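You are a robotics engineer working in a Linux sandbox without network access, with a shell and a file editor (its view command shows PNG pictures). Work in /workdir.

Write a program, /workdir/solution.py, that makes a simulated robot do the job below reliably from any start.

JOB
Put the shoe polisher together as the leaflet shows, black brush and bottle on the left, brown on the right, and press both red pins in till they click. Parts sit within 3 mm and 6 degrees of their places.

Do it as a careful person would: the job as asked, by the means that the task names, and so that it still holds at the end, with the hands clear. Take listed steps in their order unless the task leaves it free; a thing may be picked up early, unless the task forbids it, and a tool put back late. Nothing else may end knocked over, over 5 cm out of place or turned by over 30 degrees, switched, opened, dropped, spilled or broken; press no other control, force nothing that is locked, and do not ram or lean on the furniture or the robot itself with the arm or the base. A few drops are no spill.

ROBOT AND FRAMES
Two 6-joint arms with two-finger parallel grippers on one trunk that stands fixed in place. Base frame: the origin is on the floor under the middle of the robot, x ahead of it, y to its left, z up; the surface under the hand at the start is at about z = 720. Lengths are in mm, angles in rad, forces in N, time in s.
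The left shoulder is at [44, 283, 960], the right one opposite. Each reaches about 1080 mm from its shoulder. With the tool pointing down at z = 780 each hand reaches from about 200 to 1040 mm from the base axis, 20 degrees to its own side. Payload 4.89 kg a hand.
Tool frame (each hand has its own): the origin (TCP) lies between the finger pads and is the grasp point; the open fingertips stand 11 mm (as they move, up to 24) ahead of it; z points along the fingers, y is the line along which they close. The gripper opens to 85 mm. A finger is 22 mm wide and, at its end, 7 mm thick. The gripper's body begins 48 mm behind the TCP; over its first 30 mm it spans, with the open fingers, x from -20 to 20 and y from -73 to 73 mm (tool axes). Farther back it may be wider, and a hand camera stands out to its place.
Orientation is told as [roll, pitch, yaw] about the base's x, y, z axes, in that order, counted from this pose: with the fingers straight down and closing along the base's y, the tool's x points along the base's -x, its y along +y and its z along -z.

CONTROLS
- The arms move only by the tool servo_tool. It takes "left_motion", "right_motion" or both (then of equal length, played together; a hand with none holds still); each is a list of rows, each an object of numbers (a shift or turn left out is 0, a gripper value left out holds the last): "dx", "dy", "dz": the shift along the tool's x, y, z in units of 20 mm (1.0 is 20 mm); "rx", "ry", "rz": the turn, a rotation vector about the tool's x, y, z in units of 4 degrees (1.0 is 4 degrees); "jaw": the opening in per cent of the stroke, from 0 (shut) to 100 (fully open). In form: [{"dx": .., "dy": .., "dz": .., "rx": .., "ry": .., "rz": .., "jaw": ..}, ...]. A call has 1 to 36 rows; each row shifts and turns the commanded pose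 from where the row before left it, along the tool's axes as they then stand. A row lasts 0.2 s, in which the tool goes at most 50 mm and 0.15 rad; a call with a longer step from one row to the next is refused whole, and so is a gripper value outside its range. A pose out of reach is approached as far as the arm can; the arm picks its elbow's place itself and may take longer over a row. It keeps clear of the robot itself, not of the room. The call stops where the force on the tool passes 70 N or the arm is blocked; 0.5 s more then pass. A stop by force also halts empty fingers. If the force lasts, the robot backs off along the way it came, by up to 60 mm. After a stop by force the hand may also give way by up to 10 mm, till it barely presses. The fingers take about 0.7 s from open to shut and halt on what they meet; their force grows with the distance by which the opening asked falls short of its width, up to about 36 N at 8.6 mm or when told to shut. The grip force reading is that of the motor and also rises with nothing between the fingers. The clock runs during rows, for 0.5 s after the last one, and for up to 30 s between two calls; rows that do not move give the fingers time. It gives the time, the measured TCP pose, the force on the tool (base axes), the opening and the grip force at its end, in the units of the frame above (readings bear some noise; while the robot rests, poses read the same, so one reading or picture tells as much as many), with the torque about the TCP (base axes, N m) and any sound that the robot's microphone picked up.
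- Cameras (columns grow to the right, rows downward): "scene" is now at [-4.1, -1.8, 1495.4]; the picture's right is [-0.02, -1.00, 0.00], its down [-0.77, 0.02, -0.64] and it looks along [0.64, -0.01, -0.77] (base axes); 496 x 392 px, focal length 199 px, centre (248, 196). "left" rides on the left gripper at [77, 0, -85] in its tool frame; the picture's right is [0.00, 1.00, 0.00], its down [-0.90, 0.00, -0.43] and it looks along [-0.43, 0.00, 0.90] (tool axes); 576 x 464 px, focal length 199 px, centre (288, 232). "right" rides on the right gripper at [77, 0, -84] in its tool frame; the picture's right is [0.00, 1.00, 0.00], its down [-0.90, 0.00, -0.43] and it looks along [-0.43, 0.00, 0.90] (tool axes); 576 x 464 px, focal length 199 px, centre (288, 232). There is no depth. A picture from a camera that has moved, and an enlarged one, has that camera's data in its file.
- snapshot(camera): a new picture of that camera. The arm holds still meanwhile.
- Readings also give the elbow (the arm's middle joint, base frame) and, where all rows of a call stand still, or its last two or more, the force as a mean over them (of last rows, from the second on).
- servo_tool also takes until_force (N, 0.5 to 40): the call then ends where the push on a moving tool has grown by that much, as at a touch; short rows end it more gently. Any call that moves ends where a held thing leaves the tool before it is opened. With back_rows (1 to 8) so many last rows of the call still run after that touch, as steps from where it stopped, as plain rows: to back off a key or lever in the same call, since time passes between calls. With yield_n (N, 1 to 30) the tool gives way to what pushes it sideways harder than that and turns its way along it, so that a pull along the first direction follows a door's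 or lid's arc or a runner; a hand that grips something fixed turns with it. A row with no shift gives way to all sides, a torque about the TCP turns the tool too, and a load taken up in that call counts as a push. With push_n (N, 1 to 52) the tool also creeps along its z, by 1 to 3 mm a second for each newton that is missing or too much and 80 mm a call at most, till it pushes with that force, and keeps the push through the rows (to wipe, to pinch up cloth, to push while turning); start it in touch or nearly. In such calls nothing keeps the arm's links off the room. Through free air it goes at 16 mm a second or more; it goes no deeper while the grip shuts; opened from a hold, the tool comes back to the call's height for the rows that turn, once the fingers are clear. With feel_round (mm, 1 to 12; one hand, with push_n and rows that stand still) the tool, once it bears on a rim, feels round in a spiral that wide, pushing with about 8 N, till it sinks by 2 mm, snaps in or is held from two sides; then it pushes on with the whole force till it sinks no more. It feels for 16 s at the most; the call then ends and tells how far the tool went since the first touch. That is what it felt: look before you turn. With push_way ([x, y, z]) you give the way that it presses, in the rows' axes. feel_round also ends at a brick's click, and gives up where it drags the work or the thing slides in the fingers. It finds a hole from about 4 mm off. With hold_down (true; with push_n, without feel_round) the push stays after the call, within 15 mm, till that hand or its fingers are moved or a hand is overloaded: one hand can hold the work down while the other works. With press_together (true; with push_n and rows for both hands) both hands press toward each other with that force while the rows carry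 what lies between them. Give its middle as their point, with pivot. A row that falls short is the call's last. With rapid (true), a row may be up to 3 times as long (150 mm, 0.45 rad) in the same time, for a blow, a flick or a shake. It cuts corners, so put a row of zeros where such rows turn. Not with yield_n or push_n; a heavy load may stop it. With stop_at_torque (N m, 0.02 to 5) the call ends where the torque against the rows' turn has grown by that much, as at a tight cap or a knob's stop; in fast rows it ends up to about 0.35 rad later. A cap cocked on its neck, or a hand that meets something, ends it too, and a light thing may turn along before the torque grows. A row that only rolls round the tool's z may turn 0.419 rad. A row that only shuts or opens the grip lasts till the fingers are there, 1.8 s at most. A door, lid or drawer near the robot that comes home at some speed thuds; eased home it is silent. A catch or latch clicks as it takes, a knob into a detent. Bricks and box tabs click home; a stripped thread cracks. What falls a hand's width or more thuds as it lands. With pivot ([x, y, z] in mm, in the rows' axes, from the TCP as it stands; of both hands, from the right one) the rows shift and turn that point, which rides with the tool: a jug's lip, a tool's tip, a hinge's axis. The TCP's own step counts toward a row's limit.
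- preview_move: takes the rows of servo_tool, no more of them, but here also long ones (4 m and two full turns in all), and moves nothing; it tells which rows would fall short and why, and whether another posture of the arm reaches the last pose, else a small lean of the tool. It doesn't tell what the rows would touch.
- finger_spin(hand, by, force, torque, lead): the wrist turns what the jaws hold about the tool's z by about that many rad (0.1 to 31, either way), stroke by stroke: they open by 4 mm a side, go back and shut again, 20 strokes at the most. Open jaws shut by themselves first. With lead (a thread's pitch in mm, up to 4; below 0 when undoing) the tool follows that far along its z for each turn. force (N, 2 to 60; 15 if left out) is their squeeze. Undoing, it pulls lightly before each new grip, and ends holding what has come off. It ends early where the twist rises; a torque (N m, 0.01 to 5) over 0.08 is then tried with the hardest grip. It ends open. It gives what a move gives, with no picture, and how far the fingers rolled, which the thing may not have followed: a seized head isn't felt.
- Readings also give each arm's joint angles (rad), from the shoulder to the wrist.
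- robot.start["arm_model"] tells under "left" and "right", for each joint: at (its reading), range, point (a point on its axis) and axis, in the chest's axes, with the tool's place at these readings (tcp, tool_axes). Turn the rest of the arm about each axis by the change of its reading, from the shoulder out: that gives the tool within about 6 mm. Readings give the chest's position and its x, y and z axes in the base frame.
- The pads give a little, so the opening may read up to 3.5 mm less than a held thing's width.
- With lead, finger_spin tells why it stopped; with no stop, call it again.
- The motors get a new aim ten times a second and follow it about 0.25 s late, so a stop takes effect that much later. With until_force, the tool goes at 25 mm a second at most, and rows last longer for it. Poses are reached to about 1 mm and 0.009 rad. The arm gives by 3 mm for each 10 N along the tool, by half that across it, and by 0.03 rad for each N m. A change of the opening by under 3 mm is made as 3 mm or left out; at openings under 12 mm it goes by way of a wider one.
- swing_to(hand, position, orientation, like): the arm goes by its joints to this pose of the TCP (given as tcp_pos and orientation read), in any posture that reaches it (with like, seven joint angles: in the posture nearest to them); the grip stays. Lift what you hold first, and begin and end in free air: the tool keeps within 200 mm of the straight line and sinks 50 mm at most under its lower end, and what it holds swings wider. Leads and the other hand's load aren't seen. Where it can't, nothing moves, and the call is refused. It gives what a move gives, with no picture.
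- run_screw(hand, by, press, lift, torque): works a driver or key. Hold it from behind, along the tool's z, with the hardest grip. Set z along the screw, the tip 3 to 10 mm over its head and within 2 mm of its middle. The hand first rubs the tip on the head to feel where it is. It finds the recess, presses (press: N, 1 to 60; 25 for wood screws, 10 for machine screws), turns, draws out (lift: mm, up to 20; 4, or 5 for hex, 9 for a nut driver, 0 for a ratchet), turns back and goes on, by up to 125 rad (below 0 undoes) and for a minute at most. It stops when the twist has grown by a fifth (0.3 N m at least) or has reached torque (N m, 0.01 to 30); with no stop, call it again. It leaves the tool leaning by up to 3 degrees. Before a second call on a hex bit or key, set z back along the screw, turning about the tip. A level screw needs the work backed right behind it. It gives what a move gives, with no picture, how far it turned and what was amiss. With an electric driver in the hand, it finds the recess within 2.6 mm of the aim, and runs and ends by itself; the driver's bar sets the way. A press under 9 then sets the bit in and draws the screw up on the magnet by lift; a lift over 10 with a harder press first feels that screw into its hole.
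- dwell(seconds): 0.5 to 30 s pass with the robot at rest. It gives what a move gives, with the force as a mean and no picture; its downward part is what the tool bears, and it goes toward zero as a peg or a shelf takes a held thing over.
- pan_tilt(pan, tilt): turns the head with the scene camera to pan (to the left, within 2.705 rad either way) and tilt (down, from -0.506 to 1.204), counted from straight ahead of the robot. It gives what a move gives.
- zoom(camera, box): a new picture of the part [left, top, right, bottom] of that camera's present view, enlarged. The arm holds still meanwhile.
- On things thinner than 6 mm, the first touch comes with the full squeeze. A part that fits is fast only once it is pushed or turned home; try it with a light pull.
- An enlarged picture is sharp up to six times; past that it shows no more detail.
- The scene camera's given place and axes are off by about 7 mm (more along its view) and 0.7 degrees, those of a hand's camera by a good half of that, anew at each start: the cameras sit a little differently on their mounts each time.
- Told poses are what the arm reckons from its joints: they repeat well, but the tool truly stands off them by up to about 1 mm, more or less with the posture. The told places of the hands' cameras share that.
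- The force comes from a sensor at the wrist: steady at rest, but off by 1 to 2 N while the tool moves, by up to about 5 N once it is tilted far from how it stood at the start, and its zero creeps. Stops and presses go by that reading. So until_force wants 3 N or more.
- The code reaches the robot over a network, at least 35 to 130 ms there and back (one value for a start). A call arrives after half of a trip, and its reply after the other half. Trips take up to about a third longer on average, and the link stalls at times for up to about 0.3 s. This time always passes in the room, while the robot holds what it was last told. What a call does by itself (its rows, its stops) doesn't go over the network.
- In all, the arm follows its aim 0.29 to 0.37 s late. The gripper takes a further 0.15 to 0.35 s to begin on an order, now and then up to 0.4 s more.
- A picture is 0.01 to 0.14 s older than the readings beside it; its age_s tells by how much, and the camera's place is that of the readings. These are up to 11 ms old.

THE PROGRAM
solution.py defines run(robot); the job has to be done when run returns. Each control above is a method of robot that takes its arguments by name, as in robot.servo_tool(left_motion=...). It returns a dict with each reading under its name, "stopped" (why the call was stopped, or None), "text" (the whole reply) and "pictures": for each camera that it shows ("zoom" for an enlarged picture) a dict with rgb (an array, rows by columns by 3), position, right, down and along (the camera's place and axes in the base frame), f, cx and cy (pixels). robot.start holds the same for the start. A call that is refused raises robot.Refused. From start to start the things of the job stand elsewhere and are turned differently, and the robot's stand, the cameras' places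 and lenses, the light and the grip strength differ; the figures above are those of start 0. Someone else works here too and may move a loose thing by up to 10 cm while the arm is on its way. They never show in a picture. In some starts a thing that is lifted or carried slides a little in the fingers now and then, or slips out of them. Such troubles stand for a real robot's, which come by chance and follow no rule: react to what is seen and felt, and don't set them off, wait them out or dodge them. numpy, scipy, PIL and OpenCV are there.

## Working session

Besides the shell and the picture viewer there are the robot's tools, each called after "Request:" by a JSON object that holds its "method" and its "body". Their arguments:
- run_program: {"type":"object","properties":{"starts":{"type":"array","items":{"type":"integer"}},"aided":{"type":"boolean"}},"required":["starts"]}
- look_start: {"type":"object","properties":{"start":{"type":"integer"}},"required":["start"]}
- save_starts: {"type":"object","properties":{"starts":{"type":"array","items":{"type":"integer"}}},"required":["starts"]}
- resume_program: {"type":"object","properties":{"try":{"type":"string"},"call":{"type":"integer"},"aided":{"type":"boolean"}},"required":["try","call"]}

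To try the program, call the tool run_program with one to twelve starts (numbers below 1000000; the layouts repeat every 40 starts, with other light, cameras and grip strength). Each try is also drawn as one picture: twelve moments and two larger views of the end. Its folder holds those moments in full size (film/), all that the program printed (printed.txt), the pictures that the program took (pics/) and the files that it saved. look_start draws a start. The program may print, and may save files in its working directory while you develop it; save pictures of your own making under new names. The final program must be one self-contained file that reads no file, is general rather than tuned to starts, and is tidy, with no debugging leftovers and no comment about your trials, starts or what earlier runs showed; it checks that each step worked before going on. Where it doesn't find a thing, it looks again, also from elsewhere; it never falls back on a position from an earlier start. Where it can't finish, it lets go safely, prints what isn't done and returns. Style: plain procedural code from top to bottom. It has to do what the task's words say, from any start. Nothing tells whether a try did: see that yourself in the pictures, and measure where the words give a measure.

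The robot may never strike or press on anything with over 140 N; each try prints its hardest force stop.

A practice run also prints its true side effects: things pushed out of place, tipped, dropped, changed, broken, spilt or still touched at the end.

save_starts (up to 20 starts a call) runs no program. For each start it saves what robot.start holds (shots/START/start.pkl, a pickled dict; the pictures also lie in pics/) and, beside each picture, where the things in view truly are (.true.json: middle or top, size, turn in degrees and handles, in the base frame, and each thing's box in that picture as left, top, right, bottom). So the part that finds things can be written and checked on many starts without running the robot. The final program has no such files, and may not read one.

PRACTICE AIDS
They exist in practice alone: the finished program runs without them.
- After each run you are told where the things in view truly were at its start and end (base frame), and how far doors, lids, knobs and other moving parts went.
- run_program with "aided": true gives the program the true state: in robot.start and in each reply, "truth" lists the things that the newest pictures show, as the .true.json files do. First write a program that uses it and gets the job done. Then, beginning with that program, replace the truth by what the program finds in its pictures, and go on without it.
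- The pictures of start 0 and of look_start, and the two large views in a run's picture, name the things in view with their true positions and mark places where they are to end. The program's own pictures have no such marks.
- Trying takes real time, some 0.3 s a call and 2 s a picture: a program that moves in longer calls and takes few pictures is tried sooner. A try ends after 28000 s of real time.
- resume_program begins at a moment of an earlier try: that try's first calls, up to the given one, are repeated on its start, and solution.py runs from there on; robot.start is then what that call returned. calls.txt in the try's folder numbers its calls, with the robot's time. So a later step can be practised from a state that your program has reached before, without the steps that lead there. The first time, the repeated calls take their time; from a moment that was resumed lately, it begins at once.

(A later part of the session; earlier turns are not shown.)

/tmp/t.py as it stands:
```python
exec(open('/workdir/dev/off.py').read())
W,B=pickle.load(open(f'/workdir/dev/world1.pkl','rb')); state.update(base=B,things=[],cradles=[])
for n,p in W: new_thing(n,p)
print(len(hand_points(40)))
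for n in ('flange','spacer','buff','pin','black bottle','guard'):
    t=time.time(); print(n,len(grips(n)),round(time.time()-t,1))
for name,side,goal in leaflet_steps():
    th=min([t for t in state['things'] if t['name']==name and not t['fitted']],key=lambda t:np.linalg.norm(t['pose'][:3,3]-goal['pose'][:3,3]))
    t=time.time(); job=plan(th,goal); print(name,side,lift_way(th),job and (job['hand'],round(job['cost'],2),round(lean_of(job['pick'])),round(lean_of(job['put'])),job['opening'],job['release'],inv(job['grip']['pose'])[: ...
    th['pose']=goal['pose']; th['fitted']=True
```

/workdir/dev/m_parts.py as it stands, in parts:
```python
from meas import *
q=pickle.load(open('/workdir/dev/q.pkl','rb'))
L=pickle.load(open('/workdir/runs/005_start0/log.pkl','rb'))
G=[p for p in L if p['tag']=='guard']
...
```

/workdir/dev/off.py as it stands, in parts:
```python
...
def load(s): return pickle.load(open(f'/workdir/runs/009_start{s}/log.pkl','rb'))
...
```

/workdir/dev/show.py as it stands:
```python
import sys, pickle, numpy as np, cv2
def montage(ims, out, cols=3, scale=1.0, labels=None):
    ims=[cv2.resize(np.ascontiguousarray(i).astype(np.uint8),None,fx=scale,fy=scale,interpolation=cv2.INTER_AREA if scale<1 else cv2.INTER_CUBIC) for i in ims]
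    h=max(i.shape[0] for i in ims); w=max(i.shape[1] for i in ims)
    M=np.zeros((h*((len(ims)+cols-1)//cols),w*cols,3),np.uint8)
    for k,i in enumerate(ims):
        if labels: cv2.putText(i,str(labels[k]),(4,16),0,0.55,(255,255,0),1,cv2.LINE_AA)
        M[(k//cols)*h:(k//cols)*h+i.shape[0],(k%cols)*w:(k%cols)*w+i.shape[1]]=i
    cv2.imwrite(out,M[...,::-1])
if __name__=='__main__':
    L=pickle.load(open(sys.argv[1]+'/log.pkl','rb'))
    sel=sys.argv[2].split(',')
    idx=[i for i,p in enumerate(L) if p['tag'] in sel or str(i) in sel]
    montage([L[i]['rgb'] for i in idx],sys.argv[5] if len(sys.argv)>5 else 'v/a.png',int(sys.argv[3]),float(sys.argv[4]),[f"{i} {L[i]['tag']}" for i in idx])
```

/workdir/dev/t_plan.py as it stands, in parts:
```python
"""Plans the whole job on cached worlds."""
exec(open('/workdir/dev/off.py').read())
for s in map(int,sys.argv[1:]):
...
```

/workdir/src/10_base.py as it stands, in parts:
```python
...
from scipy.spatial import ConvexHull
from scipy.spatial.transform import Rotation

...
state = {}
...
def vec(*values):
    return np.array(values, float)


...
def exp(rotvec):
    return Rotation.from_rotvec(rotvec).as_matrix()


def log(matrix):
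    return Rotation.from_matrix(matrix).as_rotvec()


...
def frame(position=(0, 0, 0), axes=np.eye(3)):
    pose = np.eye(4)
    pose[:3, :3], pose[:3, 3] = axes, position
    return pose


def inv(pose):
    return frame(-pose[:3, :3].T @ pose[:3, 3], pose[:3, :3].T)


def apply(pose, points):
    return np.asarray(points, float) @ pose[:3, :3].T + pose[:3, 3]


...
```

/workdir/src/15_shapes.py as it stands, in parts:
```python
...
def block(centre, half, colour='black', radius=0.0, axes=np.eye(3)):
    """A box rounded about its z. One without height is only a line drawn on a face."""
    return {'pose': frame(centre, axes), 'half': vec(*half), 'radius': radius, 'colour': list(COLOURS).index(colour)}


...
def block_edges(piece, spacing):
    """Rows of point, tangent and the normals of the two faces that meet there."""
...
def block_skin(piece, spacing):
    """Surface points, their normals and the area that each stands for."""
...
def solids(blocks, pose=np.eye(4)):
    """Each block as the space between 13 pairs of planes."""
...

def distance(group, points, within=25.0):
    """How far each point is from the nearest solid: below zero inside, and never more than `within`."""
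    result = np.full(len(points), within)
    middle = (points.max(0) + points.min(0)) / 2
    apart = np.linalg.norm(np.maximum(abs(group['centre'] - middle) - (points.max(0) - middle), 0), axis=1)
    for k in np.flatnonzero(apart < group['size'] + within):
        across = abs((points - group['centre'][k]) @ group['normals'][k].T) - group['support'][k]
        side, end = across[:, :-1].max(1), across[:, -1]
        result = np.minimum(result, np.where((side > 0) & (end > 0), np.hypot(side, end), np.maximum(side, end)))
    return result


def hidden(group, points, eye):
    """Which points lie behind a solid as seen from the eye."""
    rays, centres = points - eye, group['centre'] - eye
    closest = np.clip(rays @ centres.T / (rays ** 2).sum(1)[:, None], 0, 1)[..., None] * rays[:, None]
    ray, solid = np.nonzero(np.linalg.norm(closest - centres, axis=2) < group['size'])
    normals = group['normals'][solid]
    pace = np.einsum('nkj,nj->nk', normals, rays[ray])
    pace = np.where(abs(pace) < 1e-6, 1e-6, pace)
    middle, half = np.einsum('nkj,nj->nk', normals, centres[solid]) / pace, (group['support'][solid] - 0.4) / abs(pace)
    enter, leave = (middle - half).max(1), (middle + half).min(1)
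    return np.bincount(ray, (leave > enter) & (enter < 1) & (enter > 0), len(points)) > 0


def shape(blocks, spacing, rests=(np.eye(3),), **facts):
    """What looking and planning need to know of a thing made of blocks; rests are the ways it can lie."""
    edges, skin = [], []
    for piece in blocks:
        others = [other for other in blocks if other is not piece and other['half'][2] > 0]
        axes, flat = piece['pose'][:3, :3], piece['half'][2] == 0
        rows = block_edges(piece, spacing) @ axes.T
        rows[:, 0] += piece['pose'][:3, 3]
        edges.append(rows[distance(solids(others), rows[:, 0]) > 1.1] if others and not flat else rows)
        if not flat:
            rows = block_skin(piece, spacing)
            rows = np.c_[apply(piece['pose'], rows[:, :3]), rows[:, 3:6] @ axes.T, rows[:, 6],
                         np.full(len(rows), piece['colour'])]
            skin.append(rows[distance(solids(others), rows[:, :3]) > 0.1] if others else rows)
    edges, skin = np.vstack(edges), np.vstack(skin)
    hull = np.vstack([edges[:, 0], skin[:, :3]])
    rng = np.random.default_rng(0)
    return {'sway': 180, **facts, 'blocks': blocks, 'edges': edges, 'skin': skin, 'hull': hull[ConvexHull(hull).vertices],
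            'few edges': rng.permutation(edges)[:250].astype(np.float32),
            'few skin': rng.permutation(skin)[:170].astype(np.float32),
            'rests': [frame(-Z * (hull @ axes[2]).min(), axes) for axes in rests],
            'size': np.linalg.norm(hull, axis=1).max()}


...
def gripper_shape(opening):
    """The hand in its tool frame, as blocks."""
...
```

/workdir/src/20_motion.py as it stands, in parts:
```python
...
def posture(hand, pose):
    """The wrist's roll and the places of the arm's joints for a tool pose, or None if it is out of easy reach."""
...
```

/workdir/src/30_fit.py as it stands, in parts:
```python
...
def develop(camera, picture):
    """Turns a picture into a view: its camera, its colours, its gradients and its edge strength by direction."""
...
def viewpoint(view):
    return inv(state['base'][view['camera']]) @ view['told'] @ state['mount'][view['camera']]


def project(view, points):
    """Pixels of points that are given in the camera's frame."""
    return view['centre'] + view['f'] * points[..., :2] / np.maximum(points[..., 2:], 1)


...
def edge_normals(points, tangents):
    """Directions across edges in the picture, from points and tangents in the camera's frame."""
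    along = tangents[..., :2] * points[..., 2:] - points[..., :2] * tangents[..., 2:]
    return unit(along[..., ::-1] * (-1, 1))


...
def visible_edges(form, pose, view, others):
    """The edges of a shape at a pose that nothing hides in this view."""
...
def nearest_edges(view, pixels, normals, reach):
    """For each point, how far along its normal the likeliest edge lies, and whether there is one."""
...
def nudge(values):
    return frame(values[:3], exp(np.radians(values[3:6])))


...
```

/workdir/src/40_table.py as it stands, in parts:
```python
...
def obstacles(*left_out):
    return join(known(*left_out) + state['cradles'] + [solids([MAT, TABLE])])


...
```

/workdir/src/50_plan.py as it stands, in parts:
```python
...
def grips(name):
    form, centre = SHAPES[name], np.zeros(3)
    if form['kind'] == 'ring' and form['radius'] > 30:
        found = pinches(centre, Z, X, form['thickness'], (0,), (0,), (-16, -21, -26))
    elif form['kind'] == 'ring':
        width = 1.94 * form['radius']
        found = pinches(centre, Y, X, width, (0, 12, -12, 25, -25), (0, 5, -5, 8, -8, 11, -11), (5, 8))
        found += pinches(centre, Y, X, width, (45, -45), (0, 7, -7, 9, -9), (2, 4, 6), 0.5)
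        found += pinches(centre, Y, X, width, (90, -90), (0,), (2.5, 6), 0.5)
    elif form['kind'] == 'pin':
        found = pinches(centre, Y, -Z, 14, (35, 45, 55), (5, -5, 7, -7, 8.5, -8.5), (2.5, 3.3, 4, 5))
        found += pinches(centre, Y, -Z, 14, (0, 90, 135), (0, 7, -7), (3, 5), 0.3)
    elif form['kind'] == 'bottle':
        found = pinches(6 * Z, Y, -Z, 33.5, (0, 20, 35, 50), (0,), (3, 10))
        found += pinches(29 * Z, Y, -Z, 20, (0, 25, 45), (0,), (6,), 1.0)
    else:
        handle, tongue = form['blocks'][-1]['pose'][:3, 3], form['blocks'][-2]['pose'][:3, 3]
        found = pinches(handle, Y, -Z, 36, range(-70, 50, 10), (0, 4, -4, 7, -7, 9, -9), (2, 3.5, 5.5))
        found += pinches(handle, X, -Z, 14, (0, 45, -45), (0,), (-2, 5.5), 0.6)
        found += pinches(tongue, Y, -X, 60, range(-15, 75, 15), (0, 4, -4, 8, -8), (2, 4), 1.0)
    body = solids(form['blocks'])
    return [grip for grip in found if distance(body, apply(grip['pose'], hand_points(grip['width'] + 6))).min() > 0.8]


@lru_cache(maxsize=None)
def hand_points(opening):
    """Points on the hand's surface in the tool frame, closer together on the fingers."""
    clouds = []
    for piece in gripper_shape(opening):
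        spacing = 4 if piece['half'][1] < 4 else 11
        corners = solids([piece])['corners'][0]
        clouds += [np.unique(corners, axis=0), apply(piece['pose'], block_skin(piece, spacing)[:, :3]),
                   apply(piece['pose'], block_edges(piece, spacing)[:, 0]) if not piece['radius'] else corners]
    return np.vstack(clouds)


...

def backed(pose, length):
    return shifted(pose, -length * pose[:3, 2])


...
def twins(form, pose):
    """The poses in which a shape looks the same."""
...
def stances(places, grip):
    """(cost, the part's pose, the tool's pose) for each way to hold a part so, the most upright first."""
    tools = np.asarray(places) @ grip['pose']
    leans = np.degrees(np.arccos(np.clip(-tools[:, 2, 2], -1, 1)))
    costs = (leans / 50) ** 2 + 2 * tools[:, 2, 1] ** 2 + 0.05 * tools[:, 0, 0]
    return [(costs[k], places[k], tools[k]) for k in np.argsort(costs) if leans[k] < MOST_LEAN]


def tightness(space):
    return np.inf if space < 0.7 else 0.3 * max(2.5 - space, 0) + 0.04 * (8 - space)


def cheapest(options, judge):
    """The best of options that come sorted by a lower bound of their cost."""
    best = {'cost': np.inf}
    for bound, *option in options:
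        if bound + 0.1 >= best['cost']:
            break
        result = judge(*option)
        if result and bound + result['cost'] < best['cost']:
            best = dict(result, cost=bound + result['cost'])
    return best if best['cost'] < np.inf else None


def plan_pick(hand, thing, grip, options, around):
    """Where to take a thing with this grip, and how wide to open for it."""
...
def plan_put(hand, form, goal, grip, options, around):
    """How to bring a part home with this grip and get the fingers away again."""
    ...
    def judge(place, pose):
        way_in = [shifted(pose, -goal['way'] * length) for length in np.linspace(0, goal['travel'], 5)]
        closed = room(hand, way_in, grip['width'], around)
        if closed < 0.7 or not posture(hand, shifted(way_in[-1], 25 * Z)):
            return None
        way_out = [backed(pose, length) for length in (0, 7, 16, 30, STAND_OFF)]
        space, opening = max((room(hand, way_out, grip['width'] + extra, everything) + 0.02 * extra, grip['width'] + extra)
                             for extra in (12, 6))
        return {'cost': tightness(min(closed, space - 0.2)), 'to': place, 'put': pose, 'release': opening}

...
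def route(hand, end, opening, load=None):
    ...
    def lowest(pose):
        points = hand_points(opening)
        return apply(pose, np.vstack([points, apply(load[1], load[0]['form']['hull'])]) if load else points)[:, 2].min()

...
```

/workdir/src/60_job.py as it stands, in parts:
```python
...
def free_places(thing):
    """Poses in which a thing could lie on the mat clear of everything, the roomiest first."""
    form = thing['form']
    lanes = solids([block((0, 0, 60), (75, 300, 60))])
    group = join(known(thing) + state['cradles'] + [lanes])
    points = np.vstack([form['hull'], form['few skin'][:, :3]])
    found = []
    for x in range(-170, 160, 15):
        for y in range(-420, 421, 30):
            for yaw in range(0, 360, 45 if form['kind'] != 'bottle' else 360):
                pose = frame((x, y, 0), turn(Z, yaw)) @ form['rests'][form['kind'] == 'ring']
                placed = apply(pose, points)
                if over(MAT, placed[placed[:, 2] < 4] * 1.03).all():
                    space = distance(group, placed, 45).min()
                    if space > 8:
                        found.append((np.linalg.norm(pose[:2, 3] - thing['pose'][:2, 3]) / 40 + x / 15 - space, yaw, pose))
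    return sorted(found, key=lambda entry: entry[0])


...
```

```bash
cd /workdir; export OMP_NUM_THREADS=1; python3 - <<'E'
p='/workdir/src/15_shapes.py'; s=open(p).read()
old=s[s.index("def distance("):s.index("def hidden(")]
new='''def slab_distance(across):
    side, end = across[..., :-1].max(-1), across[..., -1]
    return np.where((side > 0) & (end > 0), np.hypot(side, end), np.maximum(side, end))


def distances(group, points):
    """How far each point is from each solid; below zero inside."""
    offsets = np.einsum('nkj,nj->nk', group['normals'], group['centre'])
    across = (points @ group['normals'].reshape(-1, 3).T).reshape(len(points), *offsets.shape) - offsets
    return slab_distance(abs(across) - group['support'])


def distance(group, points):
    return distances(group, points).min(1)


def cloud(points):
    """Points in small bunches, for a quick test against solids."""
    bunches = [points]
    while len(bunches[0]) > 40:
        bunches = [half for bunch in bunches
                   for half in np.array_split(bunch[np.argsort(bunch[:, np.ptp(bunch, axis=0).argmax()])], 2)]
    bunches = np.array([np.resize(bunch, bunches[0].shape) for bunch in bunches])
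    middles = (bunches.max(1) + bunches.min(1)) / 2
    return {'bunches': bunches, 'middles': middles, 'radii': np.linalg.norm(bunches - middles[:, None], axis=2).max(1)}


def clearance(group, points, pose, within):
    """The least distance of a cloud at a pose from the solids, but no more than `within`."""
    middles = apply(pose, points['middles'])
    near = (cdist(middles, group['centre']) - points['radii'][:, None]).min(0) < group['size'] + within
    group = {key: values[near] for key, values in group.items()}
    bunch, solid = np.nonzero(distances(group, middles) - points['radii'][:, None] < within)
    offsets = apply(pose, points['bunches'][bunch]) - group['centre'][solid, None]
    across = abs(offsets @ group['normals'][solid].transpose(0, 2, 1)) - group['support'][solid, None]
    return float(slab_distance(across).min(initial=within))


'''
s=s.replace(old,new).replace("'few edges': rng","'cloud': cloud(np.unique(hull.round(1), axis=0)), 'few edges': rng")
s=s.replace("""    return {'sway': 180, **facts, 'blocks': blocks, 'edges': edges, 'skin': skin, 'hull': hull[ConvexHull(hull).vertices],
            'cloud': cloud(np.unique(hull.round(1), axis=0)), 'few edges'""","""    return {'sway': 180, **facts, 'blocks': blocks, 'edges': edges, 'skin': skin,
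            'hull': hull[ConvexHull(hull).vertices], 'cloud': cloud(hull),
            'few edges'""")
open(p,'w').write(s)
p='/workdir/src/10_base.py'; s=open(p).read()
s=s.replace("from scipy.spatial.transform","from scipy.spatial.distance import cdist\nfrom scipy.spatial.transform")
open(p,'w').write(s)
p='/workdir/src/50_plan.py'; s=open(p).read()
s=s.replace("if distance(body, apply(grip['pose'], hand_points(grip['width'] + 6))).min() > 0.8]","if clearance(body, hand_cloud(grip['width'] + 6), grip['pose'], 2) > 0.8]")
old=s[s.index("def hand_points("):s.index("def backed(")]
new='''def hand_cloud(opening):
    """Points on the hand's surface in the tool frame, closer together on the fingers."""
    points = []
    for piece in gripper_shape(opening):
        spacing = 4 if piece['half'][1] < 4 else 9 if piece['pose'][2, 3] > -70 else 16
        points += [solids([piece])['corners'][0], apply(piece['pose'], block_skin(piece, spacing)[:, :3]),
                   apply(piece['pose'], block_edges(piece, spacing)[:, 0])]
    return cloud(np.unique(np.vstack(points).round(2), axis=0))


def room(hand, poses, opening, group, within=8.0):
    """The least distance of hand and arm from a group of solids; -99 where a pose is out of reach."""
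    least = within
    for pose in poses:
        arm = posture(hand, pose)
        if not arm:
            return -99.0
        least = min(clearance(group, hand_cloud(opening), pose, least), distance(group, arm['joints']).min() - 58)
        if least < -1:
            break
    return least


def load_room(form, poses, group, within=8.0):
    return min(clearance(group, form['cloud'], pose, within) for pose in poses)


'''
s=s.replace(old,new).replace("points = hand_points(opening)\n","points = hand_cloud(opening)['bunches'].reshape(-1, 3)\n")
s=s.replace("if bound + 0.1 >= best['cost']","if bound + 0.25 >= best['cost']")
s=s.replace("""                             for extra in (12, 6))
        return {'cost': tightness(min(closed, space - 0.2))""","""                             for extra in (12, 7, 4.5))
        return {'cost': tightness(min(closed, space + 1))""")
open(p,'w').write(s)
p='/workdir/src/60_job.py'; s=open(p).read()
s=s.replace("""    points = np.vstack([form['hull'], form['few skin'][:, :3]])
""","").replace("placed = apply(pose, points)","placed = apply(pose, form['hull'])").replace("space = distance(group, placed, 45).min()","space = clearance(group, form['cloud'], pose, 45)")
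open(p,'w').write(s)
E
sed -i 's/print(len(hand_points(40)))/print(hand_cloud(40)["bunches"].shape)/' /tmp/t.py
cat >> /tmp/t.py <<'E'
    if not job and side==1:
        th['fitted']=False; th['pose']=[p for n,p in W if n==name and p[1,3]>0][0]; around=obstacles(th); c=[0,0]
        for g in grips(name):
            for k,(P,op) in enumerate(((th['pose'],1),(goal['pose'],0))):
                st=stances(twins(th['form'],P),g)
                r=st and (plan_pick('left',th,g,st,around) if op else plan_put('left',th['form'],goal,g,st,around)); c[k]+=bool(r)
        print('   picks, puts',c); th['pose']=goal['pose']; th['fitted']=True
E
timeout 300 python3 /tmp/t.py
```

```text
(128, 25, 3)
flange 208 0.0
spacer 208 0.0
buff 6 0.0
pin 180 0.0
black bottle 22 0.0
guard 318 0.1
flange 1 [0. 0. 1.] ('left', np.float64(0.62), 1, 0, 52.86, 48.86, array([ 0. ,  0. , 18.3])) 0.3
flange -1 [0. 0. 1.] ('right', np.float64(0.66), 0, 0, 52.86, 48.86, array([ 0. ,  0. , 18.3])) 0.2
black brush 1 [0. 0. 1.] ('left', np.float64(0.69), 2, 0, 46, 37, array([ 0.,  0., 45.])) 0.2
brown brush -1 [0. 0. 1.] ('right', np.float64(0.69), 1, 0, 46, 37, array([ 0.,  0., 45.])) 0.1
spacer 1 [0. 0. 1.] None 1.3
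   picks, puts [0, 76]
spacer -1 [0. 0. 1.] None 1.5
buff 1 [0. 0. 1.] ('left', np.float64(0.51), 0, 0, 38, 26.5, array([ 0.  ,  0.  , 40.55])) 0.1
buff -1 [0. 0. 1.] ('right', np.float64(0.51), 0, 0, 38, 26.5, array([ 0.  ,  0.  , 40.55])) 0.0
flange 1 [0. 0. 1.] ('left', np.float64(1.82), 12, 12, 52.86, 48.86, array([11. ,  0. , 18.3])) 0.9
flange -1 [0. 0. 1.] None 1.7
pin 1 [0. 0. 1.] ('left', np.float64(2.67), 48, 45, 22, 26, array([-8.5 ,  0.  , 22.32])) 0.6
pin -1 [0. 0. 1.] None 0.5
black bottle 1 [0. 0. 1.] ('left', np.float64(-0.05), 1, 0, 49.5, 45.5, array([ 0.  ,  0.  , 19.67])) 0.1
brown bottle -1 [0. 0. 1.] ('right', np.float64(0.07), 0, 0, 49.5, 45.5, array([ 0.  ,  0.  , 19.67])) 0.0
guard 1 [0. 0. 1.] None 0.2
   picks, puts [0, 190]
guard -1 [0. 0. 1.] ('right', np.float64(1.5), 44, 20, 52, 48, array([-31.77,   0.  ,  66.87])) 0.1
```

```bash
cd /workdir; export OMP_NUM_THREADS=1; cat > /tmp/t.py <<'E'
exec(open('/workdir/dev/off.py').read())
q=pickle.load(open('/workdir/dev/q.pkl','rb')); L=pickle.load(open('/workdir/runs/005_start0/log.pkl','rb'))
state.update(base={'left':frame((q['x'],q['y'],q['z']))},mount={'left':nudge(vec(*[q['l'+k] for k in ('tx','ty','tz','rx','ry','rz')]))})
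V=[develop('left',p) for p in L if p['tag'] in ('fl','wheel','guard') and p['hand']=='left']
def score(blocks,occ):
    f=shape(blocks,3); t=[]
    for v in V:
        e=visible_edges(f,np.eye(4),v,occ); e=e[e[:,0,2]>0.1]
        if len(e)<3: continue
        into=inv(viewpoint(v)); seen=apply(into,e[:,0]); n=edge_normals(seen,e[:,1]@into[:3,:3].T)
        o,ok=nearest_edges(v,project(v,seen),n,np.full(len(e),4.)); t.append(ok*np.exp(-(o/2)**2))
    return np.concatenate(t).mean()
for n,x,y,A,Bs in (('flange',-15,340,range(19,26),range(8,13)),('spacer',-15,390,range(14,20),range(12,17)),('buff',95,402,range(30,42,1),range(16,20)),('black brush',95,335,range(32,42,1),range(20,23))):
    occ=[solids(SHAPES[n]['blocks'],frame((x,y,SHAPES[n]['radius']*.97),ALONG_Y))]
    print(n,max((round(score([block((x,y,h/2),(a,b,h/2))],occ),2),a,b,h) for a in A for b in Bs for h in range(4,20,2)))
E
python3 /tmp/t.py
```

```text
flange (np.float64(0.58), 23, 11, 10)
spacer (np.float64(0.53), 17, 15, 6)
buff (np.float64(0.51), 34, 18, 8)
black brush (np.float64(0.59), 35, 22, 10)
```

```bash
cd /workdir; ls; wc -l src/*.py dev/*.py
```

```text
dev
mont.py
pics
runs
shots
solution.py
src
start0
v
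   75 src/10_base.py
  260 src/15_shapes.py
  103 src/20_motion.py
  164 src/30_fit.py
  191 src/35_search.py
  169 src/40_table.py
  235 src/50_plan.py
  337 src/60_job.py
   24 dev/dbg.py
   36 dev/m_body.py
   23 dev/m_body2.py
   12 dev/m_grip.py
   35 dev/m_guard.py
   35 dev/m_parts.py
   83 dev/meas.py
   56 dev/mini.py
   34 dev/off.py
   14 dev/show.py
   18 dev/t_plan.py
   24 dev/t_survey.py
   10 dev/t_world.py
 1938 total
```

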